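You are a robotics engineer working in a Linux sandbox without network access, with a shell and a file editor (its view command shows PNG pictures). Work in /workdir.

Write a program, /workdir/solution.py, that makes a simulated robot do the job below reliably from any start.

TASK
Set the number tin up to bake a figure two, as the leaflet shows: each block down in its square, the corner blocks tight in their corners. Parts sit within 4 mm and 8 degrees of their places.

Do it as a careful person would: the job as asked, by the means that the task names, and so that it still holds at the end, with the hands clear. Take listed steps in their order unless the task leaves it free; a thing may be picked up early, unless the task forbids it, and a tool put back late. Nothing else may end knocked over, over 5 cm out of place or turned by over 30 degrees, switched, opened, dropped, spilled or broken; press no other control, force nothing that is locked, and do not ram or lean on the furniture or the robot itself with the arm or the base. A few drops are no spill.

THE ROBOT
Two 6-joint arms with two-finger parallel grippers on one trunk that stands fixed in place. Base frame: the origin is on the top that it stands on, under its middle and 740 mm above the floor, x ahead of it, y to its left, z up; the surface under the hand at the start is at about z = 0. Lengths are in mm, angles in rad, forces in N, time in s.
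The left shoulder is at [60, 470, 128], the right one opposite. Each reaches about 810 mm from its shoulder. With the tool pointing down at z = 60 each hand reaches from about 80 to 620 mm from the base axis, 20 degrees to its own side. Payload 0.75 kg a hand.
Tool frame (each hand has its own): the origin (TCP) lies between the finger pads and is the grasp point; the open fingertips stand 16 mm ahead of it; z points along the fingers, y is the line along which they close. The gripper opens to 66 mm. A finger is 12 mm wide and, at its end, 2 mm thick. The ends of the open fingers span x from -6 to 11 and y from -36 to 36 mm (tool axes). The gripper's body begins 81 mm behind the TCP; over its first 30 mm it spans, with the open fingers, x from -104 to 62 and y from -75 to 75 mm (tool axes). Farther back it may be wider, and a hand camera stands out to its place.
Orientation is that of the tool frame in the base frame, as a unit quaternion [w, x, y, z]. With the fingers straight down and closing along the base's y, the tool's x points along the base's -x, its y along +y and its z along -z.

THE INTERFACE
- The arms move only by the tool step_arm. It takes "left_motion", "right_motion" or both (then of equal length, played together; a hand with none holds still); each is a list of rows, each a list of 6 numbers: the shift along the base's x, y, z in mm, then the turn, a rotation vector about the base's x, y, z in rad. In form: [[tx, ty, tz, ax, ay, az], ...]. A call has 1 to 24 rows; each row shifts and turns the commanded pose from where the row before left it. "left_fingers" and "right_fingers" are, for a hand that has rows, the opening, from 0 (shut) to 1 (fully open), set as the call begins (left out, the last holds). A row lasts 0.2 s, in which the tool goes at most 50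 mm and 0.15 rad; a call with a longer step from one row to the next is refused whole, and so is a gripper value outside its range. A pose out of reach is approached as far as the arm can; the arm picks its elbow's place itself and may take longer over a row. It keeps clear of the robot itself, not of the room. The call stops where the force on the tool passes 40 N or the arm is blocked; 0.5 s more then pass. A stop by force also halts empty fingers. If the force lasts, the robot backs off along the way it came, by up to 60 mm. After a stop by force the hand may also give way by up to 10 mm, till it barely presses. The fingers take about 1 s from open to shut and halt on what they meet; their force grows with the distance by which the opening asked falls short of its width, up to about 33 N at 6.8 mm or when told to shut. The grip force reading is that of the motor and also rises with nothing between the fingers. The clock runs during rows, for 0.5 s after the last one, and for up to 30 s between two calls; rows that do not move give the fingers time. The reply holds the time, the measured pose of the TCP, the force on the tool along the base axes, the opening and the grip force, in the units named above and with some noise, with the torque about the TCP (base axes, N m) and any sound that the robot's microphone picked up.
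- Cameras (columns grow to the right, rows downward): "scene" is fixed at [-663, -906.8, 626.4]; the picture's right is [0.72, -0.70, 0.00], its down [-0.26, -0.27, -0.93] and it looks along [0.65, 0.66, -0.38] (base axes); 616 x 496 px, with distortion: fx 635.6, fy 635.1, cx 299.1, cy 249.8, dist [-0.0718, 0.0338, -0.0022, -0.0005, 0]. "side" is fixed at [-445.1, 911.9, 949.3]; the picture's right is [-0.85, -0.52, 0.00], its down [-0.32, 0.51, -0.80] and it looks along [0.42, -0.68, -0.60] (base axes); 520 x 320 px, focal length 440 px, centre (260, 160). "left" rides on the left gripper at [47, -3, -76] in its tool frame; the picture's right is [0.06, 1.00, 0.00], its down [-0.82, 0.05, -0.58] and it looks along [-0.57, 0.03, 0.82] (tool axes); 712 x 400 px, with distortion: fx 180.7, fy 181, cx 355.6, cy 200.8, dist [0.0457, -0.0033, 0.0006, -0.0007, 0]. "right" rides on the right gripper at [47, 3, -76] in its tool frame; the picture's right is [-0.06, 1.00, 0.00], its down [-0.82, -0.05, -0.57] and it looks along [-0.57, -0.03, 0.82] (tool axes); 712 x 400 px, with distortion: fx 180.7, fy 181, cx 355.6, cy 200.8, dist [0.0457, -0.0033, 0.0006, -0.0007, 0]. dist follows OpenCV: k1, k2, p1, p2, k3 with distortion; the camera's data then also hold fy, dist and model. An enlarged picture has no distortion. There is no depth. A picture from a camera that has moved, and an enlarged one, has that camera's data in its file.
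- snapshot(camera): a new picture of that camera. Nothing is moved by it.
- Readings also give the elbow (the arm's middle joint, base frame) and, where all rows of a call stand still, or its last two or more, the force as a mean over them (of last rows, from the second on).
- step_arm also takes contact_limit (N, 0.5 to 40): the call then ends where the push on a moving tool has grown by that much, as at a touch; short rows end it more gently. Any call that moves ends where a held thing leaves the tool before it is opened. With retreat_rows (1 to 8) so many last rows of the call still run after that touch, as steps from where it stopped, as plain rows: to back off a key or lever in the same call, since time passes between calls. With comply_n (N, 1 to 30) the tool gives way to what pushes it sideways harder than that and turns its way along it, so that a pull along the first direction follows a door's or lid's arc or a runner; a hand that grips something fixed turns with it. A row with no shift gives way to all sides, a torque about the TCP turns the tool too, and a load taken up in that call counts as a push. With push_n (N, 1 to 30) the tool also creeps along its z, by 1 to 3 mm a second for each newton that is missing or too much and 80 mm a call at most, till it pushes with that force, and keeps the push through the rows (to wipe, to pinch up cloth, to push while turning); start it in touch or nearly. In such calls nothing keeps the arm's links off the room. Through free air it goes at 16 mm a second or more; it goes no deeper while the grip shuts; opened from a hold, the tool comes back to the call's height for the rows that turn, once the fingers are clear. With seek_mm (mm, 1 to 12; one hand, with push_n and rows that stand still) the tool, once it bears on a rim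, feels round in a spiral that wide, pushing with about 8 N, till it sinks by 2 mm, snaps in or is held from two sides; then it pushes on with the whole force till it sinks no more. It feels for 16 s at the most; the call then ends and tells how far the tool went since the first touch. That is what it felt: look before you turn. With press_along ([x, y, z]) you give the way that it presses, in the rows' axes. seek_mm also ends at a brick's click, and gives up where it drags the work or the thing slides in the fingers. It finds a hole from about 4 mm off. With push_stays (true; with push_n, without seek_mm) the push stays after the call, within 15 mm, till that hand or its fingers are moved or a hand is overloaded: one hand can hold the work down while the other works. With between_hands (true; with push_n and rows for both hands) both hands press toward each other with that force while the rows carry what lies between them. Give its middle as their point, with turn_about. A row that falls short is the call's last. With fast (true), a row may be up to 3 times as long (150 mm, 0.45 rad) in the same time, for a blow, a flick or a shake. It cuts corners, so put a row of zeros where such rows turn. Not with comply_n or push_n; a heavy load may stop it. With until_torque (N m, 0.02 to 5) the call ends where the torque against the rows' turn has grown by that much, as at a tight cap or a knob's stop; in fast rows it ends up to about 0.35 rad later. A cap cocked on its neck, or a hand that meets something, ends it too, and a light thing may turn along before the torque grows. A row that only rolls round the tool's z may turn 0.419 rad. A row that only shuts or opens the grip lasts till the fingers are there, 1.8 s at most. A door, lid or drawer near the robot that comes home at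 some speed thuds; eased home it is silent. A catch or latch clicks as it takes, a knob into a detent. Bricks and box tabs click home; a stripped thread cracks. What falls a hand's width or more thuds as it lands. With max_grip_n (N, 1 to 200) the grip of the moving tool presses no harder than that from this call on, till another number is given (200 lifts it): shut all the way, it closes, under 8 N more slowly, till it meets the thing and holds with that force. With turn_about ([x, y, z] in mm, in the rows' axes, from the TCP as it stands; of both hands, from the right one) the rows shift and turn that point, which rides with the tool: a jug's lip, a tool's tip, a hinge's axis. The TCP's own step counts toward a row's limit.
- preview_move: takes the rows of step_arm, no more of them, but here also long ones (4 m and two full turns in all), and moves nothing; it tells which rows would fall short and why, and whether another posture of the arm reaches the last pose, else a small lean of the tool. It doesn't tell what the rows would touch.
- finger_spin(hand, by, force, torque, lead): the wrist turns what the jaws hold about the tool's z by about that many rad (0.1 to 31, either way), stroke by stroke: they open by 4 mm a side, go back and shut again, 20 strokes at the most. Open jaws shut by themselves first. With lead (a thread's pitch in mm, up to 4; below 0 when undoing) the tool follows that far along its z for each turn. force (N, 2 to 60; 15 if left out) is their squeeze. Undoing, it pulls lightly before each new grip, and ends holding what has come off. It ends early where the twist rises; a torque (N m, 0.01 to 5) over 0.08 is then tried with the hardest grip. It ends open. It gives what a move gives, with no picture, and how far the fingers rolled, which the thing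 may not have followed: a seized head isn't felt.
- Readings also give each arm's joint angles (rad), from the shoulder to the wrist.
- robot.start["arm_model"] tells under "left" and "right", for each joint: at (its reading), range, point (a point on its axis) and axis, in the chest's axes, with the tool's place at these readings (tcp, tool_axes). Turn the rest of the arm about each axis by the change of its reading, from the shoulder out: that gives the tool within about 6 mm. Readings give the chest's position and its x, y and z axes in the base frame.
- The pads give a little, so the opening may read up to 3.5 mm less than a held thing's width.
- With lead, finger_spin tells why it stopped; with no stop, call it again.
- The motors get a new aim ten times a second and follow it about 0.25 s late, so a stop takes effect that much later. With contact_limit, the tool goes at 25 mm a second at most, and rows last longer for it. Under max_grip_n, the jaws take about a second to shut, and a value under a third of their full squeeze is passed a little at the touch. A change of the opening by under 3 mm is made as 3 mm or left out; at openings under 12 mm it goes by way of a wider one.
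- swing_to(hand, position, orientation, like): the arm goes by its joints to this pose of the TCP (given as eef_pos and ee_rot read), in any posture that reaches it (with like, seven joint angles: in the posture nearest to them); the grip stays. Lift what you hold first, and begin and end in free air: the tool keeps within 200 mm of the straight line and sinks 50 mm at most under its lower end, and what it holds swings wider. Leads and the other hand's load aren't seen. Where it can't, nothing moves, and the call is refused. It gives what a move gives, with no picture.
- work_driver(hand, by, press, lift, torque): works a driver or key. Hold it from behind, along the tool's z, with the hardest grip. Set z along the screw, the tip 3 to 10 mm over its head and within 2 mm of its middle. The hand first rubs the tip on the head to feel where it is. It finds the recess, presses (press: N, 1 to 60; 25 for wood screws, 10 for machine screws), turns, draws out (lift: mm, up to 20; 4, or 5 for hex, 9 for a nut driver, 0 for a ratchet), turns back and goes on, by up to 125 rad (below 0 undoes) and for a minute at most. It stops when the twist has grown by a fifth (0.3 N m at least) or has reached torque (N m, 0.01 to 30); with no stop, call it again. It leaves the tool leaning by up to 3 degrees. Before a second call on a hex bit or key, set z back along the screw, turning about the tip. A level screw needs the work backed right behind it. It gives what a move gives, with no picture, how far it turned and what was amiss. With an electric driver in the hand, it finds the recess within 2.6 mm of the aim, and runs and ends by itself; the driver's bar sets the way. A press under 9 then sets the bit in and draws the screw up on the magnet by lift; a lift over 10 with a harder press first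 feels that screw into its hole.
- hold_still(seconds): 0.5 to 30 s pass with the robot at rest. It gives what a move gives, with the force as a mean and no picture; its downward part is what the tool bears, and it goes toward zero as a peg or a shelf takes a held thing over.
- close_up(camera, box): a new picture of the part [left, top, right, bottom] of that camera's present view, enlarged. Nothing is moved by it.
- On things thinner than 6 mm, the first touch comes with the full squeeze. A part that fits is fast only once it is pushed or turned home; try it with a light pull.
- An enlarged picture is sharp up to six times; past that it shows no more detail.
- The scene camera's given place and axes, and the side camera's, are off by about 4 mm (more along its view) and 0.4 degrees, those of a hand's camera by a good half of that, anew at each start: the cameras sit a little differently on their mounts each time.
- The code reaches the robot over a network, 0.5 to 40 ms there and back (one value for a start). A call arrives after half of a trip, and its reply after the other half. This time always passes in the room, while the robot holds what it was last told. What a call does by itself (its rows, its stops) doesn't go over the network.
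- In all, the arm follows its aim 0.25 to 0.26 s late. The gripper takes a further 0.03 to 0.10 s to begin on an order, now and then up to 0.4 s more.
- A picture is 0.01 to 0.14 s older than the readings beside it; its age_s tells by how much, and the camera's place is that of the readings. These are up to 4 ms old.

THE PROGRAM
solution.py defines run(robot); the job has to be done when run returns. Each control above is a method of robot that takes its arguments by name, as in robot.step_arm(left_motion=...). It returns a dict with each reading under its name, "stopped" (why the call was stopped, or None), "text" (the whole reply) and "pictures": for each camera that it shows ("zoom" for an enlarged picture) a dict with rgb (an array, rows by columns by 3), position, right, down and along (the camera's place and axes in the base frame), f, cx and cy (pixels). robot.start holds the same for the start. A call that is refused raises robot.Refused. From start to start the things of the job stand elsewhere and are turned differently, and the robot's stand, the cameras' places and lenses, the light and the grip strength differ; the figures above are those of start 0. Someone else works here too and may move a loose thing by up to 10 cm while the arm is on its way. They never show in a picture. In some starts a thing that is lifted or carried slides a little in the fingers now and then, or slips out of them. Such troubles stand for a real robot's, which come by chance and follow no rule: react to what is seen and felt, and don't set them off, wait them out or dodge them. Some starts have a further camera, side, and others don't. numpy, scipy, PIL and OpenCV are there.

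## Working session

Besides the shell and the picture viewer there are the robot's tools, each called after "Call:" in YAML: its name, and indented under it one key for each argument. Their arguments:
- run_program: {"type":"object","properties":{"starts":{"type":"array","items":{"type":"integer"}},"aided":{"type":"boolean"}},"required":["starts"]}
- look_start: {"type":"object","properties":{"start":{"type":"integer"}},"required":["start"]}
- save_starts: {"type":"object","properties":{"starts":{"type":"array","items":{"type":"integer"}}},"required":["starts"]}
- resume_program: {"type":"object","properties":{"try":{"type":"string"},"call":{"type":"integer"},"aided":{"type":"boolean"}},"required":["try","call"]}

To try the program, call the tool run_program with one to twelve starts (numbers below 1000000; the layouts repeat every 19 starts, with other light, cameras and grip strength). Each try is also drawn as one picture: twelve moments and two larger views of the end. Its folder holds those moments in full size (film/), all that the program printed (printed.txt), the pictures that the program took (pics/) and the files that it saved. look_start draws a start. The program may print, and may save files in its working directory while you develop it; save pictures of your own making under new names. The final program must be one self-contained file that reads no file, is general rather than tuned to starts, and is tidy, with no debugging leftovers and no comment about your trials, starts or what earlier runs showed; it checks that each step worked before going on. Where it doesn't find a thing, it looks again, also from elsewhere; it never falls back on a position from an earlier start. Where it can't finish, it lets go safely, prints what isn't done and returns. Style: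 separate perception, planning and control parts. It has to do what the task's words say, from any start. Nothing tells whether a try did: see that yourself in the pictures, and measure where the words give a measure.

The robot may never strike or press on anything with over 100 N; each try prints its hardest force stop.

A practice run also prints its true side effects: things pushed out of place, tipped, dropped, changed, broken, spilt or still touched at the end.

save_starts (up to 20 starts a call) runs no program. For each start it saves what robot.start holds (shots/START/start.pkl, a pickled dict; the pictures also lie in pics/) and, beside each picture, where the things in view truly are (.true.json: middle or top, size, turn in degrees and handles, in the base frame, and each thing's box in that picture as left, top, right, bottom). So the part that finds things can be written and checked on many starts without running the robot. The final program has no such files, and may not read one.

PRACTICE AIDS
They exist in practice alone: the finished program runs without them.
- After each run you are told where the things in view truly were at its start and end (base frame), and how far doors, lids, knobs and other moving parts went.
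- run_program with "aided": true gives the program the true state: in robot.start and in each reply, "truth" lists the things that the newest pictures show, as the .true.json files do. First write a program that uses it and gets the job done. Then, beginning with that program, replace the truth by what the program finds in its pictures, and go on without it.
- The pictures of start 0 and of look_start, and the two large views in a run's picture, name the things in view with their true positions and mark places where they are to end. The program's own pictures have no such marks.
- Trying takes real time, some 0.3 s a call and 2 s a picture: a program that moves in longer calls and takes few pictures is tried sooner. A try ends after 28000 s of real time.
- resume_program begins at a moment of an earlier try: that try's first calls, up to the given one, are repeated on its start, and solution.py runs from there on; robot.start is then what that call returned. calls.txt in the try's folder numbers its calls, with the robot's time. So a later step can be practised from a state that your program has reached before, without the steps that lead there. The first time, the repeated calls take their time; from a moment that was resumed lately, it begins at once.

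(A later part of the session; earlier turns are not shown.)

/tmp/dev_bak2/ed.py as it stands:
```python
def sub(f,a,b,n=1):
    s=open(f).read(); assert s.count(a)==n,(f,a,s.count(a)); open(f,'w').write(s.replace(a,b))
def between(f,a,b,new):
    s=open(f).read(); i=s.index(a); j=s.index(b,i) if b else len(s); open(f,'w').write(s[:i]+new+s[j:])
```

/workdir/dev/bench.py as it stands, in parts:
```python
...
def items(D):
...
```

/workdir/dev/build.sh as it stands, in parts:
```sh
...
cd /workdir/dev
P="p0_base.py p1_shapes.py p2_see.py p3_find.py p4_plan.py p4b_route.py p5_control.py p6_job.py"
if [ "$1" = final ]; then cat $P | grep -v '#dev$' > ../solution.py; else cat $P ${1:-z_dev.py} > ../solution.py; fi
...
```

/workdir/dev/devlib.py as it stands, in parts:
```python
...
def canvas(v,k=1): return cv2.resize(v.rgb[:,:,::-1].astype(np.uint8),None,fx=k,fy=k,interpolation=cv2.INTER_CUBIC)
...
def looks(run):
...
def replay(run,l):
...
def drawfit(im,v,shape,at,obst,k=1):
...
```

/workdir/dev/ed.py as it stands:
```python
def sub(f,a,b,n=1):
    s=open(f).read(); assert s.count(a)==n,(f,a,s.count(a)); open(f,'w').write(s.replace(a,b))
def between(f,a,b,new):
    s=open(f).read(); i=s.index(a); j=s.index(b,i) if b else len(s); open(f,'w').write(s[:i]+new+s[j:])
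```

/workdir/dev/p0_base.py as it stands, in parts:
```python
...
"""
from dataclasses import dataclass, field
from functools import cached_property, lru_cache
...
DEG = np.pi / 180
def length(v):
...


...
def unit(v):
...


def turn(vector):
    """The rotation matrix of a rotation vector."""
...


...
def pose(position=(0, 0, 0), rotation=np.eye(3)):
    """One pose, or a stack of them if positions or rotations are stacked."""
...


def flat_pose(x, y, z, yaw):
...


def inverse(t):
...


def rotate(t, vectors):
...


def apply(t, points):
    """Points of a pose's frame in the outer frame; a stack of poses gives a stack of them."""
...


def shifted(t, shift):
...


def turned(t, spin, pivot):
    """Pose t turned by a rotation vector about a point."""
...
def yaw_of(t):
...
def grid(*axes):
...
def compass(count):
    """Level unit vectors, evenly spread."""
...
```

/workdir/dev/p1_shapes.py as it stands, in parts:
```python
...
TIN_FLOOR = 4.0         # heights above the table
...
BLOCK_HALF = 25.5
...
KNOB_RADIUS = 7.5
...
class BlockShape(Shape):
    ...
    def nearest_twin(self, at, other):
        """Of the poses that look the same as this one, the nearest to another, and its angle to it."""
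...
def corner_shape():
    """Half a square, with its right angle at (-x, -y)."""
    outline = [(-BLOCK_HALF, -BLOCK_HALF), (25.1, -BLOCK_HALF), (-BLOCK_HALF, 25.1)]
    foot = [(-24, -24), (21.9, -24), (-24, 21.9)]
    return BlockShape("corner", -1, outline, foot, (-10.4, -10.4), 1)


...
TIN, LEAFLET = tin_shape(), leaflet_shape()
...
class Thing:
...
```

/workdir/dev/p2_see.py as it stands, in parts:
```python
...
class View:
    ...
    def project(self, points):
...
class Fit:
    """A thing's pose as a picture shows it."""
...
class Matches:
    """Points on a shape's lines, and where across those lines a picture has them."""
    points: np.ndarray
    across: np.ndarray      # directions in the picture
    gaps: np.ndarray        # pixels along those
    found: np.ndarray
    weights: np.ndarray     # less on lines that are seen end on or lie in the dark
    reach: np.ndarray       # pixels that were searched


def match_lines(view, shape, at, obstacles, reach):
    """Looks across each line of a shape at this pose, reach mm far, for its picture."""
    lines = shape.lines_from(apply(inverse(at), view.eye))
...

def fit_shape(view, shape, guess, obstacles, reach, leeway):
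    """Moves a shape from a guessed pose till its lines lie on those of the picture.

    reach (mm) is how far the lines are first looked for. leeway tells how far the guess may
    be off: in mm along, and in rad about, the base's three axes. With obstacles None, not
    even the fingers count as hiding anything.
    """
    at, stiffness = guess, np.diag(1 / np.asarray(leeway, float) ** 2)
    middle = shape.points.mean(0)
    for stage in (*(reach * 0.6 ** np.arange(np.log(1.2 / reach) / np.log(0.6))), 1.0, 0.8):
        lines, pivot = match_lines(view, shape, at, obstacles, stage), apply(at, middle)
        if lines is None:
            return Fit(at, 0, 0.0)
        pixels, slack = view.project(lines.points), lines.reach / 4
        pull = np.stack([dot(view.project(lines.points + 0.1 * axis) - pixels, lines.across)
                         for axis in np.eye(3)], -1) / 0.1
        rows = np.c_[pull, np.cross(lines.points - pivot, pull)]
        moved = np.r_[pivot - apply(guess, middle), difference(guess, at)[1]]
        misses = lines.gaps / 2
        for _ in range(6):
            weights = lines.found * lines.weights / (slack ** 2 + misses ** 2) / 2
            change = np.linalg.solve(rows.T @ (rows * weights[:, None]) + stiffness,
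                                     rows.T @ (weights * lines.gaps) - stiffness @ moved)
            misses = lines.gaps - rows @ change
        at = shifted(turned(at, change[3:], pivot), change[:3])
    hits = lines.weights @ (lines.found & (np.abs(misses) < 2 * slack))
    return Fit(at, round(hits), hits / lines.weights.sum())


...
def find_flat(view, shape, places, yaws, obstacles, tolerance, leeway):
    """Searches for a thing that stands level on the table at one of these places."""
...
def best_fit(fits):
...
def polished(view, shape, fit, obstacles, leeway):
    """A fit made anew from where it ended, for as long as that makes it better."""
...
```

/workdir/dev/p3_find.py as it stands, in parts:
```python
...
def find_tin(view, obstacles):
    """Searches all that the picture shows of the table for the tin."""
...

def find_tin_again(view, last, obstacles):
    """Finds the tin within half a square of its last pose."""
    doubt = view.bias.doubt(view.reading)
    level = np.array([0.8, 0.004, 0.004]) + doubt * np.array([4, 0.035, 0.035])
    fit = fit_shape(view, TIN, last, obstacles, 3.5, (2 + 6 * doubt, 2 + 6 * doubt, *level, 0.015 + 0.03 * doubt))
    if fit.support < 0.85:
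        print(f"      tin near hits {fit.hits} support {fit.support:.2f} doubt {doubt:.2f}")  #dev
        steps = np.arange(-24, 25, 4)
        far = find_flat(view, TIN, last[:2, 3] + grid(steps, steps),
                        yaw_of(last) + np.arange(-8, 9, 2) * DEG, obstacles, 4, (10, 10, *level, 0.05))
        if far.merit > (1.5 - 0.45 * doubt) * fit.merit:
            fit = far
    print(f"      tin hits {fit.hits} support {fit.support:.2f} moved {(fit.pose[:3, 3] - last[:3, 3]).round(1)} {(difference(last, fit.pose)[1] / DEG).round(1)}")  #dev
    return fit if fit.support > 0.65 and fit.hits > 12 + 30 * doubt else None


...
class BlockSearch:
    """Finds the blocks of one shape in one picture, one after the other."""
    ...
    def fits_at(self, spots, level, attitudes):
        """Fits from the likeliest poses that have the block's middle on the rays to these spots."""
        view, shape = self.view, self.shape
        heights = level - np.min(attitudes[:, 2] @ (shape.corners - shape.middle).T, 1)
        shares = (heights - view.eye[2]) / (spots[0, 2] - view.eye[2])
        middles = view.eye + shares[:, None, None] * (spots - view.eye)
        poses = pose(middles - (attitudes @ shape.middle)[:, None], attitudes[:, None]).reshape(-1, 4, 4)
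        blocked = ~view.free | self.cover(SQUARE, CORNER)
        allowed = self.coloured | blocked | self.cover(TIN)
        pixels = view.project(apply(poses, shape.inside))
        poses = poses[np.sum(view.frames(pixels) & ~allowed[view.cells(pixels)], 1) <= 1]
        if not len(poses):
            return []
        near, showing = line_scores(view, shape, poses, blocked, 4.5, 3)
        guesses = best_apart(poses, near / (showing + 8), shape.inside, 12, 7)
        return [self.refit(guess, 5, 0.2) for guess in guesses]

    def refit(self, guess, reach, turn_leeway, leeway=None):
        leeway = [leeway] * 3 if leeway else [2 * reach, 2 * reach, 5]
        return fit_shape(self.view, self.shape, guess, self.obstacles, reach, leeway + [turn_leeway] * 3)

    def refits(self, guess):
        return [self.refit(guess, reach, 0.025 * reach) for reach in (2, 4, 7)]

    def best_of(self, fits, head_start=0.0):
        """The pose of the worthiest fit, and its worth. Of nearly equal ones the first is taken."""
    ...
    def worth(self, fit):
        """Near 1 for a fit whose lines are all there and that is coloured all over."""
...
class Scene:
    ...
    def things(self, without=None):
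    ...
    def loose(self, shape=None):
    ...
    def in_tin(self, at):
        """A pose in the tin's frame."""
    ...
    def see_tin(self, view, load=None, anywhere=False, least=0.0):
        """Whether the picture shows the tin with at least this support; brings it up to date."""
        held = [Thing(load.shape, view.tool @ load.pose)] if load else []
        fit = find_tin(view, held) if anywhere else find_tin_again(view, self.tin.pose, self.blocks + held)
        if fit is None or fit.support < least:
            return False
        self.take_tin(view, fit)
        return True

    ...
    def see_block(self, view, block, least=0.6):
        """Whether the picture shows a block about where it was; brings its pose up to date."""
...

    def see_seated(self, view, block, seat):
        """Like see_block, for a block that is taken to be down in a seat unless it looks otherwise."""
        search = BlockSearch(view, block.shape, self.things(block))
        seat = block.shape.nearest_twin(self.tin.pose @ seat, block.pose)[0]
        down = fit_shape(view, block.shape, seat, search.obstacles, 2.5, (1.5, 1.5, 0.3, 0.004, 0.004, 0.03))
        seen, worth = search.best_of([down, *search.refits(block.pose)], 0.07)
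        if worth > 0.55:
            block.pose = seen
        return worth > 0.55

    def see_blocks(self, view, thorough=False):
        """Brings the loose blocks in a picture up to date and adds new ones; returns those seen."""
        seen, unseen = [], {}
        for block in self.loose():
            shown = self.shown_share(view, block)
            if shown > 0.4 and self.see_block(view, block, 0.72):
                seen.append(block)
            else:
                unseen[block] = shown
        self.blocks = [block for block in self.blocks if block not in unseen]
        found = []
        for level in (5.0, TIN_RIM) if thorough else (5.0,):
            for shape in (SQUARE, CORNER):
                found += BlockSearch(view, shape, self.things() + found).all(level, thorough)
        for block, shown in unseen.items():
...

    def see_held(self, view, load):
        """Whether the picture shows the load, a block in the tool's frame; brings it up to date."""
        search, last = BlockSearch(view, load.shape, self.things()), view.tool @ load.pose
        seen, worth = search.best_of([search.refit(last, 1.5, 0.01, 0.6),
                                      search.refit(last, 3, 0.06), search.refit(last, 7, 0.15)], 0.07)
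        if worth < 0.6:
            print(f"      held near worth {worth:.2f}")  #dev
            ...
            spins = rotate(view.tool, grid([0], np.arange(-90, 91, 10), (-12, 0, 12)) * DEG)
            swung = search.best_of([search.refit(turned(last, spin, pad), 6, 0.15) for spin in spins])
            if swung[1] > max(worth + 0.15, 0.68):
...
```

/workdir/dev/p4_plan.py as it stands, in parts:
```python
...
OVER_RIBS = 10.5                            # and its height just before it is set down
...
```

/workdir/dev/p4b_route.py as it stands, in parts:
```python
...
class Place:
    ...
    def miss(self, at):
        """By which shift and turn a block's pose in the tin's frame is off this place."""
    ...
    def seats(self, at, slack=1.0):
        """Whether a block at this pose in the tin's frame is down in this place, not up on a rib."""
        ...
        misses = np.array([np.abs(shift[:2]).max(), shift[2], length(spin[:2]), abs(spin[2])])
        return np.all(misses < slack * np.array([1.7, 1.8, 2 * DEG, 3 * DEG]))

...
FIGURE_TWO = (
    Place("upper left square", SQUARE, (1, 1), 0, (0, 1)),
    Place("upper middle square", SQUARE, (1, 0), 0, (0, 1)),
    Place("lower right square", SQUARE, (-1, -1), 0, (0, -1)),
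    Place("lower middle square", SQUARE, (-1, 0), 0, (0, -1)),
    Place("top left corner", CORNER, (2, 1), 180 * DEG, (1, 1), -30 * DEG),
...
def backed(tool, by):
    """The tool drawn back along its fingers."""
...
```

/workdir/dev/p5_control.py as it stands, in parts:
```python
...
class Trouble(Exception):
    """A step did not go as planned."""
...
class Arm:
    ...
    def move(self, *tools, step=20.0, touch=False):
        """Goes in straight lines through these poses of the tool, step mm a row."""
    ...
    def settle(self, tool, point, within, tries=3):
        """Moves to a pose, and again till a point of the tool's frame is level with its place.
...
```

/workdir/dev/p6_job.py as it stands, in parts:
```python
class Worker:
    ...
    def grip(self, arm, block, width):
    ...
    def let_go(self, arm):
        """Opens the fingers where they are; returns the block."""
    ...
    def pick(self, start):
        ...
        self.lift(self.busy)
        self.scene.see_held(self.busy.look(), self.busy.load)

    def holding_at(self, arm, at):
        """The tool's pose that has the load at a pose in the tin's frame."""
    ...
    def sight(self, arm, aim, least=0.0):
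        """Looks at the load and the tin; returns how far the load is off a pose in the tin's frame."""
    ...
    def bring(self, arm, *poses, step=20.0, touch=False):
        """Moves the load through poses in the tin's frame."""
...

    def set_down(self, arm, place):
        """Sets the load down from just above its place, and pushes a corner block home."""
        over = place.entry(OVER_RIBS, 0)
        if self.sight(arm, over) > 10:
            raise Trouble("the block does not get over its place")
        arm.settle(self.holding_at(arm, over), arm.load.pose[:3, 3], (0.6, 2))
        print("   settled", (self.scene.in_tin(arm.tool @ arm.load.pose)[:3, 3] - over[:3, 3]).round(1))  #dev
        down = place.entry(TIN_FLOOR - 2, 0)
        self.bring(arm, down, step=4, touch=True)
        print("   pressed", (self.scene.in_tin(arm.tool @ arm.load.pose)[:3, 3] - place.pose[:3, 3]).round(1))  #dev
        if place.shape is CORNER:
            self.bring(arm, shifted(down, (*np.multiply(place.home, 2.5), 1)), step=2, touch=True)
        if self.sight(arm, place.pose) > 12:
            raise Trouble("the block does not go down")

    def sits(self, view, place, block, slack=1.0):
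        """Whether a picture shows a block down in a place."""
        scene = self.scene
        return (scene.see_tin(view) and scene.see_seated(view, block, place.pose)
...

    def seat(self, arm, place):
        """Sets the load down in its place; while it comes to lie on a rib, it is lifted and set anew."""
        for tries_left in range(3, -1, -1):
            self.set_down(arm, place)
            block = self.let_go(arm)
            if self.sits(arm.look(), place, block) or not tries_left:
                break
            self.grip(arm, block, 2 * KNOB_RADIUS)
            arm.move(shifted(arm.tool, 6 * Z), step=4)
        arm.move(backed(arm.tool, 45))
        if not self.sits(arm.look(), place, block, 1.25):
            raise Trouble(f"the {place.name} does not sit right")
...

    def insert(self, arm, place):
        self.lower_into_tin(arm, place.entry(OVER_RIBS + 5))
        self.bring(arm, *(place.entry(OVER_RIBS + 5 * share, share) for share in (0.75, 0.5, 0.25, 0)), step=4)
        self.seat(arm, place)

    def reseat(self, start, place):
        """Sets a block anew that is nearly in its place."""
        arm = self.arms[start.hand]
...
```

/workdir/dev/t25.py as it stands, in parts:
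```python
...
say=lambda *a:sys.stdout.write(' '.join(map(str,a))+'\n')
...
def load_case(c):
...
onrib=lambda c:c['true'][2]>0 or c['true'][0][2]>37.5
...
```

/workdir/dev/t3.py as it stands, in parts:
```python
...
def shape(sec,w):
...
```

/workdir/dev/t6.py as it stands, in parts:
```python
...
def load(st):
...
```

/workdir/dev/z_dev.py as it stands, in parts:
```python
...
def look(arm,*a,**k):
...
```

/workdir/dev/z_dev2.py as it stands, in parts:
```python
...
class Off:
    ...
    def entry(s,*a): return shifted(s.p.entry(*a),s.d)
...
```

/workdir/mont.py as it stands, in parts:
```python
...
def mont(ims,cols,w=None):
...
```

```bash
cd /workdir/dev; cat > t30.py <<'E'
from t25 import *
C=pickle.load(open('/tmp/seat.pkl','rb'))
f=lambda s,r:f'[{s[0]:4.1f} {s[1]:4.1f} {s[2]:4.1f}|{r[0]/DEG:4.1f} {r[1]/DEG:4.1f} {r[2]/DEG:4.1f}]'
for a in sys.argv[1:]:
    s,n=a.split(':'); c=[c for c in C if c['run'].endswith('start'+s) and c['n']==int(n)][0]
    v,sc,b,pl=load_case(c); t0=sc.tin.pose; g0=fit_shape(v,TIN,t0,sc.blocks,1.3,(.01,)*3+(1e-4,)*3)
    F=[polished(v,TIN,fit_shape(v,TIN,shifted(t0,dz*Z),sc.blocks,4,(8,8,8,.1,.1,.1)),sc.blocks,(8,8,8,.1,.1,.1)) for dz in (0,-4,4)]; g=best_fit(F)
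    S=BlockSearch(v,b.shape,sc.things(b)); fr=max(S.refits(b.pose),key=S.worth)
    say(a,g0.hits,round(g0.support,2),'->',g.hits,round(g.support,2),'eye moves',(apply(inverse(g.pose),v.eye)-apply(inverse(t0),v.eye)).round(1),'block',f(*pl.miss(sc.in_tin(fr.pose))),'->',f(*pl.miss(inverse(g.pose)@fr.pose)),(c['true'][0]-pl.pose[:3,3]).round()[:2])
E
python t30.py 0:296 5:345 8:245 9:221 9:316 9:304 14:295 9:233 8:221 9:352; sed -n '/pic 285\]/,/pic 299\]/p' ../runs/014_start0/log.txt | cut -c1-110
```

```text
0:296 125 0.98 -> 125 0.98 eye moves [ 0.  -0.1 -0. ] block [-2.9 -1.9 -2.5|-0.7 -0.3  0.3] -> [-2.9 -1.9 -2.6|-0.6 -0.2  0.3] [-4. -2.]
5:345 126 0.98 -> 125 0.98 eye moves [ 0.1 -0.2 -0.1] block [-3.1 -0.9 -2.0|-0.3 -0.0  0.2] -> [-3.1 -0.9 -2.1|-0.2 -0.0  0.2] [-3. -0.]
8:245 50 0.97 -> 51 0.97 eye moves [ 0.  -0.2 -0.1] block [ 2.0  2.8 -2.6| 0.5 -0.3  0.2] -> [ 2.0  2.8 -2.6| 0.6 -0.3  0.2] [1. 0.]
9:221 39 0.81 -> 45 0.96 eye moves [1.8 0.6 2.5] block [ 2.1  3.0 -4.1| 0.5 -1.1  0.8] -> [ 2.6  2.4 -2.6|-0.0 -0.5  0.7] [-1.  0.]
9:316 214 0.98 -> 214 0.98 eye moves [ 0.  0. -0.] block [ 2.2  0.5 -2.8| 0.3 -1.4  0.2] -> [ 2.2  0.5 -2.8| 0.3 -1.4  0.2] [2. 0.]
9:304 122 0.94 -> 123 0.95 eye moves [ 0.  -0.1 -0. ] block [-0.1  2.4 -2.6|-0.5  0.1  0.4] -> [-0.1  2.4 -2.6|-0.5  0.1  0.4] [1. 3.]
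14:295 206 0.99 -> 204 0.99 eye moves [ 0. -0. -0.] block [ 2.6  0.9 -2.4| 0.2 -1.6  0.3] -> [ 2.6  0.9 -2.4| 0.2 -1.6  0.3] [ 1. -0.]
9:233 34 0.81 -> 39 0.95 eye moves [1.6 0.2 3.8] block [ 1.1  3.0 -3.9| 0.8 -1.9 -0.5] -> [ 0.9  2.0 -1.3| 0.2 -1.0 -0.5] [-3.  1.]
8:221 42 0.84 -> 51 0.97 eye moves [-4.9 -0.6  1.5] block [ 0.7  1.2 -4.6| 2.0  1.8  0.6] -> [-0.6  0.5 -2.2| 2.0  0.2  0.7] [-1. -2.]
9:352 76 0.94 -> 71 0.88 eye moves [-0.3  0.1 -0. ] block [ 0.6 -1.5 -0.2| 0.0 -0.1  2.0] -> [ 0.5 -1.5 -0.3|-0.0 -0.2  1.9] [ 0. -2.]
    [pic 285]
        worths [0.73 0.73 0.73]
      held worth 0.73 moved [-0.3  0.   0.1] [ 0.  -0.1  0.3]
      tin hits 118 support 0.98 moved [ 0.7  0.9 -0.1] [-0.1  0.1 -0.2]
   z 16: off aim [-0.8  0.5  1.3] [ 0.   0.  -0.1]
   OFFSET [-4.  0.  0.]
    [pic 287]
        worths [0.73 0.76 0.73]
      held worth 0.73 moved [-0.3 -0.2  0. ] [ 0.1 -0.1  0.2]
      tin hits 125 support 0.99 moved [0.1 0.  0.3] [-0.1  0.  -0. ]
   z 10: off aim [ 3.9 -0.5  0.8] [ 0.   0.2 -0.1]
   settled [-0.9 -0.3 -1. ]
   pressed [-3.7  1.4  1.7]
    [pic 293]
        worths [0.74 0.76 0.76]
      held worth 0.74 moved [0.4 0.1 0.2] [ 0.1 -0.1  0.1]
      tin hits 127 support 0.99 moved [ 0.1  0.3 -0.3] [-0.1 -0.  -0. ]
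   z 4: off aim [-5.  -1.4  2.6] [0.  0.5 0.2]
    [pic 296]
      tin hits 126 support 0.99 moved [-0.2 -0.1  0.1] [-0.  0.  0.]
        worths [0.46 0.62 0.75 0.75]
      seat top right corner: [-2.9 -1.9 -2.5] [-0.7 -0.3  0.3]
   width 13.1
    [pic 299]
```

```bash
cd /workdir/dev; cat > t31.py <<'E'
from t25 import *
C=pickle.load(open('/tmp/seat.pkl','rb')); ims=[]
for a in sys.argv[1:]:
    s,n=a.split(':'); c=[c for c in C if c['run'].endswith('start'+s) and c['n']==int(n)][0]
    v,sc,b,pl=load_case(c); S=BlockSearch(v,b.shape,sc.things(b)); fr=max(S.refits(b.pose),key=S.worth)
    r=sc.in_tin(fr.pose); knob=apply(fr.pose,b.shape.knob+45*Z); up=fr.pose@pose(); d=v.eye-knob; fl=shifted(sc.tin.pose@flat_pose(*r[:3,3],yaw_of(r)),d/d[2]*(4-r[2,3]))
    down=fit_shape(v,b.shape,fl,S.obstacles,1.3,(1.5,1.5,.1,.002,.002,.03)); say(a,S.worth(down),S.worth(fr),pl.miss(sc.in_tin(down.pose))[0], 'eye',apply(inverse(sc.tin.pose),v.eye))
    for f in (fr,down):
        k=4; im=canvas(v,k); im=(255*(im/255.)**0.7).astype(np.uint8); drawfit(im,v,b.shape,f.pose,S.obstacles,k); drawfit(im,v,TIN,sc.tin.pose,sc.blocks,k)
        u=v.project(knob); x=int(u[0]); im=im[200*k:,(x-85)*k:(x+95)*k].copy(); ims.append(im)
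cv2.imwrite('/tmp/v.png',mont(ims,2))
E
python t31.py 0:296
```

```text
0:296 0.6586013932882473 0.7500843171664047 [-3.27 -0.89 -0.04] eye [115.96 -42.76 161.58]
```

View /tmp/v.png

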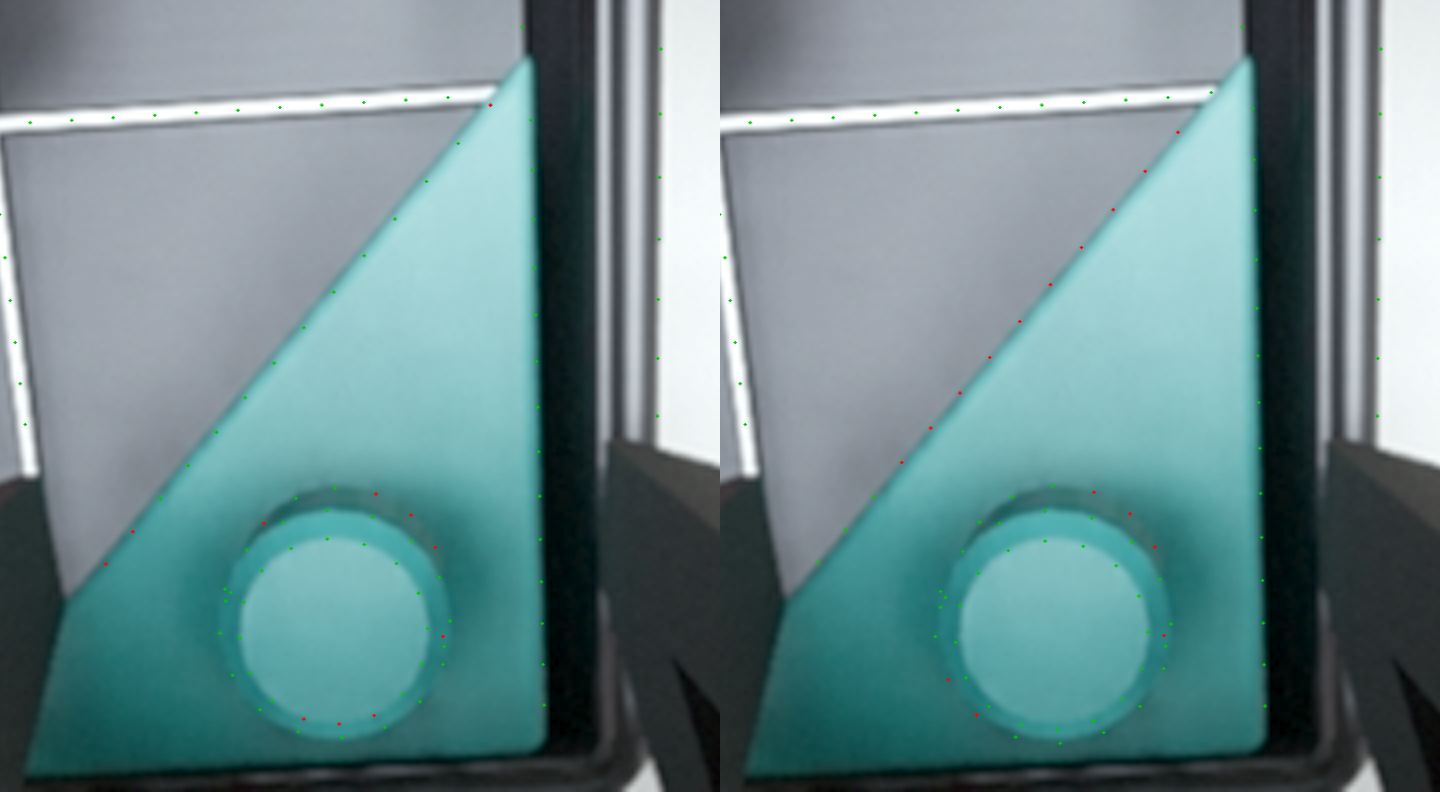

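```bash
cd /workdir/dev; cat > t32.py <<'E'
from t25 import *
C=[c for c in pickle.load(open('/tmp/seat.pkl','rb')) if not onrib(c) and c['kind'] in('open','back')]
import collections; R=collections.defaultdict(list)
for c in C:
    v,sc,b,pl=load_case(c); S=BlockSearch(v,b.shape,sc.things(b)); seat=b.shape.nearest_twin(sc.tin.pose@pl.pose,b.pose)[0]
    seat=shifted(seat,rotate(sc.tin.pose,(c['true'][0]-pl.pose[:3,3])*(.7,.7,0)))
    f=fit_shape(v,b.shape,seat,S.obstacles,2.5,(1.5,1.5,.1,.002,.002,.03))
    m=match_lines(v,b.shape,f.pose,S.obstacles,1.8); P=apply(inverse(f.pose),m.points); eye=apply(inverse(f.pose),v.eye); G=collections.defaultdict(list)
    for p,w,g,ok,a in zip(P,m.points,m.gaps,m.found,m.across):
        r=length(p[:2]-b.shape.knob[:2])
        if not ok or r<9 or p[2]<44: continue
        side=np.abs(b.shape.body.normals[:,2])<.5; n=b.shape.body.normals[side]; k=np.argmax(n@p-b.shape.body.offsets[side]); out=n[k]
        th=np.arctan2((p-eye)@out,eye[2]-p[2]); nrm=rotate(f.pose,out*np.cos(th)+Z*np.sin(th))
        G[int(th/DEG//10*10),'hyp' if abs(out[0]*out[1])>.1 else 'leg',k].append(g/((v.project(w+.1*nrm)-v.project(w))@a/.1))
    for key,g in G.items():
        if len(g)>3: R[b.shape.name,key[1],key[0]].append(np.median(g))
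for k in sorted(R): say(k,len(R[k]),np.percentile(R[k],[10,50,90]).round(2))
E
python t32.py
```

```text
('corner', 'hyp', -50) 3 [-0.26 -0.12 -0.12]
('corner', 'hyp', -40) 6 [-0.32 -0.12 -0.1 ]
('corner', 'hyp', -30) 19 [-0.15  0.09  0.22]
('corner', 'hyp', -20) 37 [-0.1   0.02  0.09]
('corner', 'hyp', -10) 23 [-0.2  -0.02  0.06]
('corner', 'hyp', 0) 15 [-0.39 -0.2  -0.02]
('corner', 'hyp', 10) 2 [-0.06 -0.03 -0.  ]
('corner', 'hyp', 30) 1 [0.3 0.3 0.3]
('corner', 'hyp', 40) 2 [0.03 0.03 0.03]
('corner', 'leg', -40) 3 [-0.33 -0.28  0.43]
('corner', 'leg', -10) 2 [-0.36 -0.23 -0.11]
('corner', 'leg', 0) 25 [-0.21 -0.12 -0.  ]
('corner', 'leg', 10) 28 [-0.18 -0.1   0.24]
('corner', 'leg', 20) 51 [-0.11 -0.06  0.  ]
('corner', 'leg', 30) 31 [-0.06  0.03  0.09]
('corner', 'leg', 40) 10 [-0.18  0.03  0.71]
('square', 'leg', -20) 12 [-0.04  0.06  0.13]
('square', 'leg', -10) 113 [-0.09  0.04  0.54]
('square', 'leg', 0) 23 [-0.15  0.01  0.23]
('square', 'leg', 10) 14 [-0.12 -0.02  0.05]
('square', 'leg', 20) 83 [-0.12 -0.    0.14]
('square', 'leg', 30) 23 [-0.05  0.05  0.16]
('square', 'leg', 40) 3 [0.11 0.19 0.28]
```

```bash
cd /workdir/dev; python - <<'E'
from ed import *
sub('p1_shapes.py',"outline = [(-BLOCK_HALF, -BLOCK_HALF), (25.1, -BLOCK_HALF), (-BLOCK_HALF, 25.1)]","outline = [(-25.4, -25.4), (24.8, -25.4), (-25.4, 24.8)]")
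f='p3_find.py'
between(f,"    def see_seated(","    def see_blocks(",'''    def see_seated(self, view, block, seat):
        """Like see_block, for a block at a seat in the tin: it lies flat there, or tipped up by a rib."""
        search = BlockSearch(view, block.shape, self.things(block))
        seat = block.shape.nearest_twin(self.tin.pose @ seat, block.pose)[0]
        flat = max((search.refit(seat, reach, (2, 2, 0.5, 0.004, 0.004, 0.03)) for reach in (2.5, 5)),
                   key=search.worth)
        tipped = [seat @ pose(3 * side + 1.4 * Z, turn(np.cross(side, Z) * 3.4 * DEG)) for side in compass(4)]
        seen, worth = search.best_of([flat, *(search.refit(guess, 2.5, (2, 2, 0.5, 0.03, 0.03, 0.03))
                                              for guess in tipped)], 0.06)
        if worth > 0.55:
            block.pose = seen
        return worth > 0.55

''')
between(f,"    def refit(self, guess","    def refits(",'''    def refit(self, guess, reach, leeway=None):
        """leeway is as for fit_shape; left out, it grows with the reach."""
        leeway = leeway or (2 * reach, 2 * reach, 5, *[0.025 * reach] * 3)
        return fit_shape(self.view, self.shape, guess, self.obstacles, reach, leeway)

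''')
sub(f,"self.refit(guess, reach, 0.025 * reach)","self.refit(guess, reach)")
sub(f,"self.refit(guess, 5, 0.2)","self.refit(guess, 5, (10, 10, 5, 0.2, 0.2, 0.2))")
sub(f,'''    def see_held(self, view, load):
        """Whether the picture shows the load, a block in the tool's frame; brings it up to date."""
        search, last = BlockSearch(view, load.shape, self.things()), view.tool @ load.pose
        seen, worth = search.best_of([search.refit(last, 1.5, 0.01, 0.6),
                                      search.refit(last, 3, 0.06), search.refit(last, 7, 0.15)], 0.07)
''','''    def see_held(self, view, load, steady=True):
        """Whether the picture shows the load, a block in the tool's frame; brings it up to date.

        A steady load is taken to be where it was unless it clearly looks otherwise.
        """
        search, last = BlockSearch(view, load.shape, self.things()), view.tool @ load.pose
        same = search.refit(last, 1.5, (0.6, 0.6, 0.6, 0.01, 0.01, 0.01))
        seen, worth = search.best_of([same, *search.refits(last)], 0.06 * steady)
''')
sub(f,"search.refit(turned(last, spin, pad), 6, 0.15)","search.refit(turned(last, spin, pad), 6)")
sub('p4b_route.py',"np.array([1.7, 1.8, 2 * DEG, 3 * DEG])","np.array([1.7, 2.5, 1.4 * DEG, 2.5 * DEG])")
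E
cat > t26.py <<'E'
from t25 import *
C=pickle.load(open('/tmp/seat.pkl','rb')); import collections; N=collections.Counter()
f=lambda s,r:f'[{s[0]:4.1f} {s[1]:4.1f} {s[2]:4.1f}|{r[0]/DEG:4.1f} {r[1]/DEG:4.1f} {r[2]/DEG:4.1f}]'
W=[]; devlib.print=lambda *a:W.append(a[1]) if 'worths' in a[0] else None
for c in C:
    if c['kind'] not in sys.argv[1:]: continue
    v,sc,b,pl=load_case(c); off=(c['true'][0]-pl.pose[:3,3]-(0,0,33)).round().astype(int)
    ok=sc.see_seated(v,b,pl.pose) and pl.seats(sc.in_tin(b.pose),dict(open=1,back=1.25,side=1.25,far=1.5)[c['kind']]); lab='RIB' if onrib(c) else 'off' if np.abs(off[:2]).max()>=2 else 'seat'; N[c['kind'],lab,bool(ok)]+=1
    if (lab=='seat')!=ok and lab!='off': say(f"{c['run'][9:]}:{c['n']}",c['kind'],c['place'],lab,'ok ' if ok else 'no ',off,c['true'][2],f(*pl.miss(sc.in_tin(b.pose))),W[-1])
say(sorted(N.items()))
E
python t26.py open back side far
```

```text
1:222 open 4 seat no  [ 0 -1  0] 0 [ 0.7 -2.0 -0.2| 0.2 -0.1  0.0] [0.93 0.93 0.76 0.71 0.75]
1:233 open 4 seat no  [ 0 -1  0] 0 [ 0.4 -1.8 -0.2| 0.2 -0.1 -0.2] [0.94 0.94 0.73 0.74 0.72]
10:287 open 3 RIB ok  [-1  1  1] 4 [-0.5 -0.0  0.8| 0.3 -0.2 -0.1] [0.82 0.7  0.84 0.82 0.65]
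10:445 open 6 seat no  [0 1 0] 0 [-1.4  1.1  0.3| 0.0  1.9 -1.2] [0.67 0.77 0.62 0.56 0.72]
2:334 far 5 seat no  [1 0 0] 0 [ 0.9 -0.5  1.2|-1.8 -2.0 -0.2] [0.58 0.53 0.5  0.65 0.65]
2:376 far 2 seat no  [1 0 0] 0 [ 0.3 -1.2  0.7|-2.4  0.7  0.0] [0.83 0.89 0.86 0.7  0.9 ]
2:376 far 5 seat no  [0 0 0] 0 [-0.1 -0.3  1.2|-1.9 -1.9 -0.3] [0.58 0.61 0.67 0.7  0.51]
2:382 far 2 seat no  [1 0 0] 0 [ 0.3 -1.2  0.6|-2.5  0.8  0.1] [0.86 0.93 0.9  0.93 0.93]
2:405 open 5 seat no  [-1 -1  0] 0 [-1.8 -0.7  0.9|-0.7 -0.7 -0.0] [0.83 0.9  0.88 0.88 0.89]
2:415 far 2 seat no  [1 0 0] 0 [ 0.3 -1.3  0.8|-2.5  0.8 -0.0] [0.8  0.88 0.84 0.68 0.89]
2:415 far 5 seat no  [-1 -1  0] 0 [-2.7 -0.1  0.8|-0.4  0.8 -0.4] [0.57 0.35 0.69 0.68 0.44]
5:102 back 0 RIB ok  [0 0 1] 2 [ 0.4 -0.6  1.1|-1.3  0.0 -0.3] [0.78 0.9  0.89 0.89 0.89]
9:163 open 3 RIB ok  [0 1 1] 4 [ 0.1  0.3  1.3| 0.0  0.2  0.7] [0.87 0.83 0.92 0.81 0.68]
9:354 back 6 RIB ok  [ 0 -2  1] 2 [ 0.3 -1.3 -0.5| 0.2 -0.1  2.3] [0.83 0.83 0.83 0.86 0.84]
9:358 far 6 RIB ok  [ 0 -2  1] 2 [-0.7 -2.4  0.0|-0.3  0.2  0.9] [0.86 0.86 0.9  0.6  0.39]
9:461 far 1 seat no  [-1  0  0] 0 [-0.2  2.5  1.4| 2.9 -1.2 -0.1] [0.77 0.65 0.89 0.91 0.91]
9:461 far 6 RIB ok  [ 0 -2  1] 2 [-0.6 -2.4  0.0|-0.3  0.2  0.9] [0.86 0.89 0.89 0.63 0.54]
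[(('back', 'RIB', False), 4), (('back', 'RIB', True), 2), (('back', 'off', True), 7), (('back', 'seat', True), 67), (('far', 'RIB', False), 1), (('far', 'RIB', True), 2), (('far', 'off', False), 1), (('far', 'off', True), 22), (('far', 'seat', False), 7), (('far', 'seat', True), 137), (('open', 'RIB', False), 56), (('open', 'RIB', True), 2), (('open', 'off', False), 32), (('open', 'off', True), 5), (('open', 'seat', False), 4), (('open', 'seat', True), 67), (('side', 'RIB', False), 4), (('side', 'off', False), 1), (('side', 'off', True), 1), (('side', 'seat', True), 2)]
```

```bash
cd /workdir/dev; sed -i 's/(2, 2, 0.5, 0.004, 0.004, 0.03)/(2, 2, 0.2, 0.003, 0.003, 0.03)/' p3_find.py; python t26.py open back side far | cut -c1-150; python - <<'E'
from ed import *
f='p6_job.py'
between(f,"    def set_down(self","    def sits(",'''    def set_down(self, arm, place):
        """Sets the load down from just above its place, and pushes it home."""
        over = place.entry(OVER_RIBS, 0)
        if self.sight(arm, over) > 10:
            raise Trouble("the block does not get over its place")
        arm.settle(self.holding_at(arm, over), arm.load.pose[:3, 3], (0.6, 2))
        print("   settled", (self.scene.in_tin(arm.tool @ arm.load.pose)[:3, 3] - over[:3, 3]).round(1))  #dev
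        self.bring(arm, place.entry(TIN_FLOOR - 2, 0), step=4, touch=True)
        print("   pressed", (self.scene.in_tin(arm.tool @ arm.load.pose)[:3, 3] - place.pose[:3, 3]).round(1))  #dev
        self.slide(arm, place, np.multiply(place.home, 2.0))

    def slide(self, arm, place, beyond):
        """Slides the load along the tin's floor, aiming so far beyond its place."""
        self.bring(arm, shifted(place.pose, (*beyond, -1.5)), step=2, touch=True)
        if self.sight(arm, place.pose) > 12:
            raise Trouble("the block does not go down")

''')
between(f,"    def seat(self","    def insert(",'''    def mend(self, arm, place, lift):
        """Gets a load into its place that is nearly there: by sliding it, or by setting it down anew."""
        miss = place.miss(self.scene.in_tin(arm.tool @ arm.load.pose))[0][:2]
        if lift:
            arm.move(shifted(arm.tool, 6 * Z), step=4)
        self.scene.see_held(arm.look(), arm.load, steady=False)
        if lift:
            self.set_down(arm, place)
        else:
            self.slide(arm, place, np.multiply(place.home, 1.0) - 1.5 * unit(miss))

    def leave_seated(self, arm, place):
        """Lets go of a block in its place, mends it till it sits there, and draws back."""
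        block = self.let_go(arm)
        for lift in (False, True, False):
            if self.sits(arm.look(), place, block):
                break
            self.grip(arm, block, 2 * KNOB_RADIUS)
            self.mend(arm, place, lift)
            block = self.let_go(arm)
        arm.move(backed(arm.tool, 45))
        if not self.sits(arm.look(), place, block, 1.25):
            raise Trouble(f"the {place.name} does not sit right")
        self.scene.placed[place] = block

''')
sub(f,'''step=4)
        self.seat(arm, place)

    def reseat''','''step=4)
        self.set_down(arm, place)
        self.leave_seated(arm, place)

    def reseat''')
sub(f,'''        arm.move(shifted(arm.tool, 6 * Z), step=4)
        self.seat(arm, place)
''','''        self.mend(arm, place, lift=True)
        self.leave_seated(arm, place)
''')
sub(f,"self.scene.see_held(self.busy.look(), self.busy.load)","self.scene.see_held(self.busy.look(), self.busy.load, steady=False)")
E
for s in 6 9 10; do grep -B22 "fingers missed" ../runs/014_start$s/log.txt | grep -v "worths\|tin hits" | cut -c1-120; echo; done
```

```text
1:222 open 4 seat no  [ 0 -1  0] 0 [ 0.7 -2.0 -0.1| 0.2 -0.1  0.0] [0.93 0.93 0.76 0.71 0.75]
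1:233 open 4 seat no  [ 0 -1  0] 0 [ 0.5 -1.8 -0.1| 0.2 -0.1 -0.2] [0.94 0.94 0.73 0.74 0.72]
1:394 open 6 seat no  [ 1 -1  0] 0 [ 0.8 -1.7 -0.0| 0.3 -0.2 -0.0] [0.91 0.92 0.94 0.94 0.94]
10:445 open 6 seat no  [0 1 0] 0 [-1.4  1.1  0.3| 0.0  1.9 -1.2] [0.67 0.77 0.62 0.56 0.72]
14:295 back 5 seat no  [1 0 0] 0 [ 2.7  1.2  0.1| 0.3 -1.6  0.2] [0.85 0.89 0.9  0.92 0.81]
2:334 far 5 seat no  [1 0 0] 0 [ 0.9 -0.5  1.2|-1.8 -2.0 -0.2] [0.56 0.53 0.5  0.65 0.65]
2:376 far 2 seat no  [1 0 0] 0 [ 0.3 -1.2  0.7|-2.4  0.7  0.0] [0.81 0.89 0.86 0.7  0.9 ]
2:376 far 5 seat no  [0 0 0] 0 [-0.1 -0.3  1.2|-1.9 -1.9 -0.3] [0.58 0.61 0.67 0.7  0.51]
2:382 far 2 seat no  [1 0 0] 0 [ 0.3 -1.2  0.6|-2.5  0.8  0.1] [0.84 0.93 0.9  0.93 0.93]
2:405 open 5 seat no  [-1 -1  0] 0 [-1.8 -0.7  0.9|-0.7 -0.7 -0.0] [0.81 0.9  0.88 0.88 0.89]
2:415 far 2 seat no  [1 0 0] 0 [ 0.3 -1.3  0.8|-2.5  0.8 -0.0] [0.79 0.88 0.84 0.68 0.89]
2:415 far 5 seat no  [-1 -1  0] 0 [-2.7 -0.1  0.8|-0.4  0.8 -0.4] [0.62 0.35 0.69 0.68 0.44]
2:423 far 5 seat no  [-1 -1  0] 0 [-0.9 -1.2  1.2|-1.7 -2.2  0.2] [0.72 0.75 0.74 0.78 0.39]
5:102 back 0 RIB ok  [0 0 1] 2 [ 0.4 -0.6  1.1|-1.3  0.0 -0.3] [0.69 0.9  0.89 0.89 0.89]
9:293 open 5 RIB ok  [2 4 1] 4 [ 0.2  1.2  0.6|-1.1  0.5  0.3] [0.78 0.68 0.85 0.73 0.55]
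9:354 back 6 RIB ok  [ 0 -2  1] 2 [ 0.1 -1.7 -0.1| 0.1 -0.1  2.0] [0.83 0.83 0.83 0.86 0.84]
9:358 far 6 RIB ok  [ 0 -2  1] 2 [-0.6 -2.4  0.1|-0.2  0.2  0.9] [0.86 0.86 0.9  0.6  0.39]
9:461 far 1 seat no  [-1  0  0] 0 [-0.2  2.5  1.4| 2.9 -1.2 -0.1] [0.76 0.65 0.89 0.91 0.91]
9:461 far 6 RIB ok  [ 0 -2  1] 2 [-0.5 -2.4  0.1|-0.2  0.2  0.9] [0.86 0.89 0.89 0.63 0.54]
[(('back', 'RIB', False), 4), (('back', 'RIB', True), 2), (('back', 'off', True), 7), (('back', 'seat', False), 1), (('back', 'seat', True), 66), (('f
    [pic 90]
      seat upper middle square: [-0.5 -2.7  1.4] [-3.4 -0.1 -0.4]
   width 12.2
    [pic 93]
      held worth 0.79 moved [-0.7  0.5  0.4] [-2.5  0.7 -0.6]
   z 10: off aim [-0.8 -1.7 -1.2] [-2.2  2.2  0.4]
   settled [-0.6  0.1  0.8]
   pressed [ 0.  -2.   1.8]
    [pic 97]
      held worth 0.74 moved [ 0.3 -0.5  0.1] [0.6 0.5 0.1]
   z 4: off aim [-0.3 -2.4  1.1] [-1.  -0.2 -0.1]
    [pic 100]
      seat upper middle square: [-0.4 -2.9  1.3] [-3.5 -0.5 -0.3]
   width 0.0
Trying again: the fingers missed the square.

      seat top left corner: [ 2.1  3.  -4.1] [ 0.5 -1.1  0.8]
   width 13.3
    [pic 224]
      held worth 0.80 moved [ 0.5  0.3 -1.3] [2.8 1.3 0.4]
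      tin near hits 41 support 0.82 doubt 0.03
   z 10: off aim [ 2.7  3.6 -6.9] [-2.  -2.3 -1. ]
   settled [ 0.7 -1.3  0.8]
   pressed [0.7 0.  2.6]
    [pic 230]
      held worth 0.77 moved [-2.8  0.8  2.5] [-1.1 -3.4 -0.2]
      tin near hits 31 support 0.74 doubt 0.06
   z 4: off aim [-0.4  4.4  2.7] [ 3.7 -1.1  0.1]
    [pic 233]
      tin near hits 36 support 0.82 doubt 0.02
      seat top left corner: [ 1.1  3.  -3.9] [ 0.8 -1.9 -0.5]
   width 0.0
Trying again: the fingers missed the corner.

    [pic 127]
      seat upper left square: [ 0.7 -2.1  1.4] [-3.   0.   1.1]
   width 13.3
    [pic 130]
      held worth 0.89 moved [ 0.1 -0.2  3.1] [-0.9  1.2  0.5]
   z 10: off aim [ 1.  -2.  -1.5] [-4.3  0.9  0.6]
   settled [ 0.9 -1.7  0.7]
   pressed [ 0.9 -0.8 -1. ]
    [pic 135]
      held worth 0.79 moved [0.6 0.3 0.2] [0.  0.5 0. ]
   z 4: off aim [ 1.  -2.5 -0.9] [-0.9 -0.3 -0.1]
    [pic 138]
      seat upper left square: [ 1.1 -3.6  0.6] [-4.4 -0.4 -0.1]
   width 0.0
Trying again: the fingers missed the square.
```

```bash
cd /workdir/dev; cat > t33.py <<'E'
from t25 import *
C=pickle.load(open('/tmp/seat.pkl','rb')); import collections; R=collections.defaultdict(list); LL={}; t0=time.time()
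for c in C:
    if onrib(c) or c['kind'] not in('open','back'): continue
    if c['run'] not in LL: LL[c['run']]=looks(c['run'])
    v,sc,_=replay(c['run'],LL[c['run']][c['n']]); pl=FIGURE_TWO[c['place']]; b=sc.blocks[c['i']]
    if not sc.see_tin(v): say('lost',c['run'],c['n']); continue
    sc.see_block(v,b,0.4); s,r=pl.miss(sc.in_tin(b.pose)); sc.see_seated(v,b,pl.pose); s2,r2=pl.miss(sc.in_tin(b.pose))
    R[c['place']].append((s[2],length(r[:2])/DEG,length(s2[:2]-(c['true'][0]-pl.pose[:3,3])[:2]),length(r2[:2])/DEG))
for k in sorted(R): a=np.array(R[k]); say(k,len(a),'z %.2f+-%.2f tilt %.2f | xy err %.2f max %.1f tilt %.2f'%(a[:,0].mean(),a[:,0].std(),np.sqrt((a[:,1]**2).mean()),np.sqrt((a[:,2]**2).mean()),a[:,2].max(),np.sqrt((a[:,3]**2).mean())))
say(time.time()-t0)
E
python t33.py; python - <<'E'
from ed import *
f='p2_see.py'
sub(f,'''    reach: np.ndarray       # pixels that were searched
''','''    reach: np.ndarray       # pixels that were searched

    def __add__(self, other):
        return Matches(*map(np.concatenate, zip(astuple(self), astuple(other)))) if other else self
''')
sub('p0_base.py',"from dataclasses import dataclass, field","from dataclasses import astuple, dataclass")
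between(f,"def fit_shape(","        pixels, slack =",'''def fit_shape(view, shape, guess, obstacles, reach, leeway, riders=()):
    """Moves a shape from a guessed pose till its lines lie on those of the picture.

    reach (mm) is how far the lines are first looked for. leeway tells how far the guess may
    be off: in mm along, and in rad about, the base's three axes. With obstacles None, not
    even the fingers count as hiding anything. riders are things in the shape's frame that
    go along with it and help with their lines.
    """
    at, stiffness = guess, np.diag(1 / np.asarray(leeway, float) ** 2)
    middle = shape.points.mean(0)
    for stage in (*(reach * 0.6 ** np.arange(np.log(1.2 / reach) / np.log(0.6))), 1.0, 0.8):
        aboard = [Thing(rider.shape, at @ rider.pose) for rider in riders]
        lines = own = match_lines(view, shape, at, obstacles + aboard if aboard else obstacles, stage)
        if own is None:
            return Fit(at, 0, 0.0)
        for rider in aboard:
            others = [Thing(shape, at), *obstacles, *(other for other in aboard if other is not rider)]
            lines = lines + match_lines(view, rider.shape, rider.pose, others, stage)
        pivot = apply(at, middle)
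''')
sub(f,'''    hits = lines.weights @ (lines.found & (np.abs(misses) < 2 * slack))
    return Fit(at, round(hits), hits / lines.weights.sum())
''','''    hits = own.weights @ (own.found & (np.abs(misses) < 2 * slack)[:len(own.found)])
    return Fit(at, round(hits), hits / own.weights.sum())
''')
f='p3_find.py'
between(f,"def find_tin_again(",'    print(f"      tin hits','''def find_tin_again(view, last, obstacles, placed):
    """Finds the tin, with the blocks that are placed in it, within half a square of its last pose."""
    doubt = view.bias.doubt(view.reading)
    leeway = np.array([2, 2, 1.2, 0.008, 0.008, 0.015]) + doubt * np.array([6, 6, 4, 0.03, 0.03, 0.03])
    riders = [Thing(block.shape, inverse(last) @ block.pose) for block in placed]
    fit = fit_shape(view, TIN, last, obstacles, 3.5, leeway, riders)
    if fit.support < 0.85:
        print(f"      tin near hits {fit.hits} support {fit.support:.2f} doubt {doubt:.2f}")  #dev
        steps = np.arange(-24, 25, 4)
        far = find_flat(view, TIN, last[:2, 3] + grid(steps, steps),
                        yaw_of(last) + np.arange(-8, 9, 2) * DEG, obstacles + placed, 4, 2 * leeway)
        far = fit_shape(view, TIN, far.pose, obstacles, 3.5, leeway, riders)
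        if far.merit > (1.3 - 0.25 * doubt) * fit.merit:
            fit = far
''')
sub(f,"        fit = find_tin(view, held) if anywhere else find_tin_again(view, self.tin.pose, self.blocks + held)\n",
'''        fit = find_tin(view, held) if anywhere else find_tin_again(
            view, self.tin.pose, self.loose() + held, list(self.placed.values()))
''')
E
python t33.py
```

```text
0 18 z -0.37+-0.44 tilt 0.50 | xy err 0.71 max 1.2 tilt 0.25
1 18 z -0.25+-0.29 tilt 1.33 | xy err 0.72 max 1.1 tilt 0.22
2 20 z 0.04+-0.30 tilt 0.81 | xy err 0.51 max 0.9 tilt 0.29
3 18 z -0.25+-0.16 tilt 0.59 | xy err 0.73 max 1.6 tilt 0.28
4 35 z -0.25+-1.51 tilt 1.15 | xy err 0.98 max 3.2 tilt 0.59
5 30 z -0.59+-1.59 tilt 0.83 | xy err 0.84 max 2.6 tilt 0.55
6 26 z 0.02+-0.79 tilt 1.03 | xy err 1.12 max 3.7 tilt 0.75
7 17 z -0.53+-0.60 tilt 1.46 | xy err 0.61 max 0.9 tilt 0.20
41.16264271736145
lost 014_start10 445
0 18 z -0.37+-0.45 tilt 0.50 | xy err 0.71 max 1.2 tilt 0.25
1 18 z -0.24+-0.28 tilt 1.33 | xy err 0.74 max 1.1 tilt 0.22
2 20 z 0.06+-0.34 tilt 0.80 | xy err 0.53 max 0.9 tilt 0.28
3 18 z -0.22+-0.17 tilt 0.59 | xy err 0.71 max 1.5 tilt 0.28
4 35 z -0.06+-1.24 tilt 1.28 | xy err 0.83 max 1.5 tilt 0.38
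5 30 z -0.17+-1.39 tilt 0.92 | xy err 0.74 max 1.3 tilt 0.60
6 25 z 0.14+-0.61 tilt 0.87 | xy err 0.84 max 1.3 tilt 0.66
7 17 z -0.52+-0.62 tilt 1.43 | xy err 0.66 max 1.0 tilt 0.29
48.88948702812195
```

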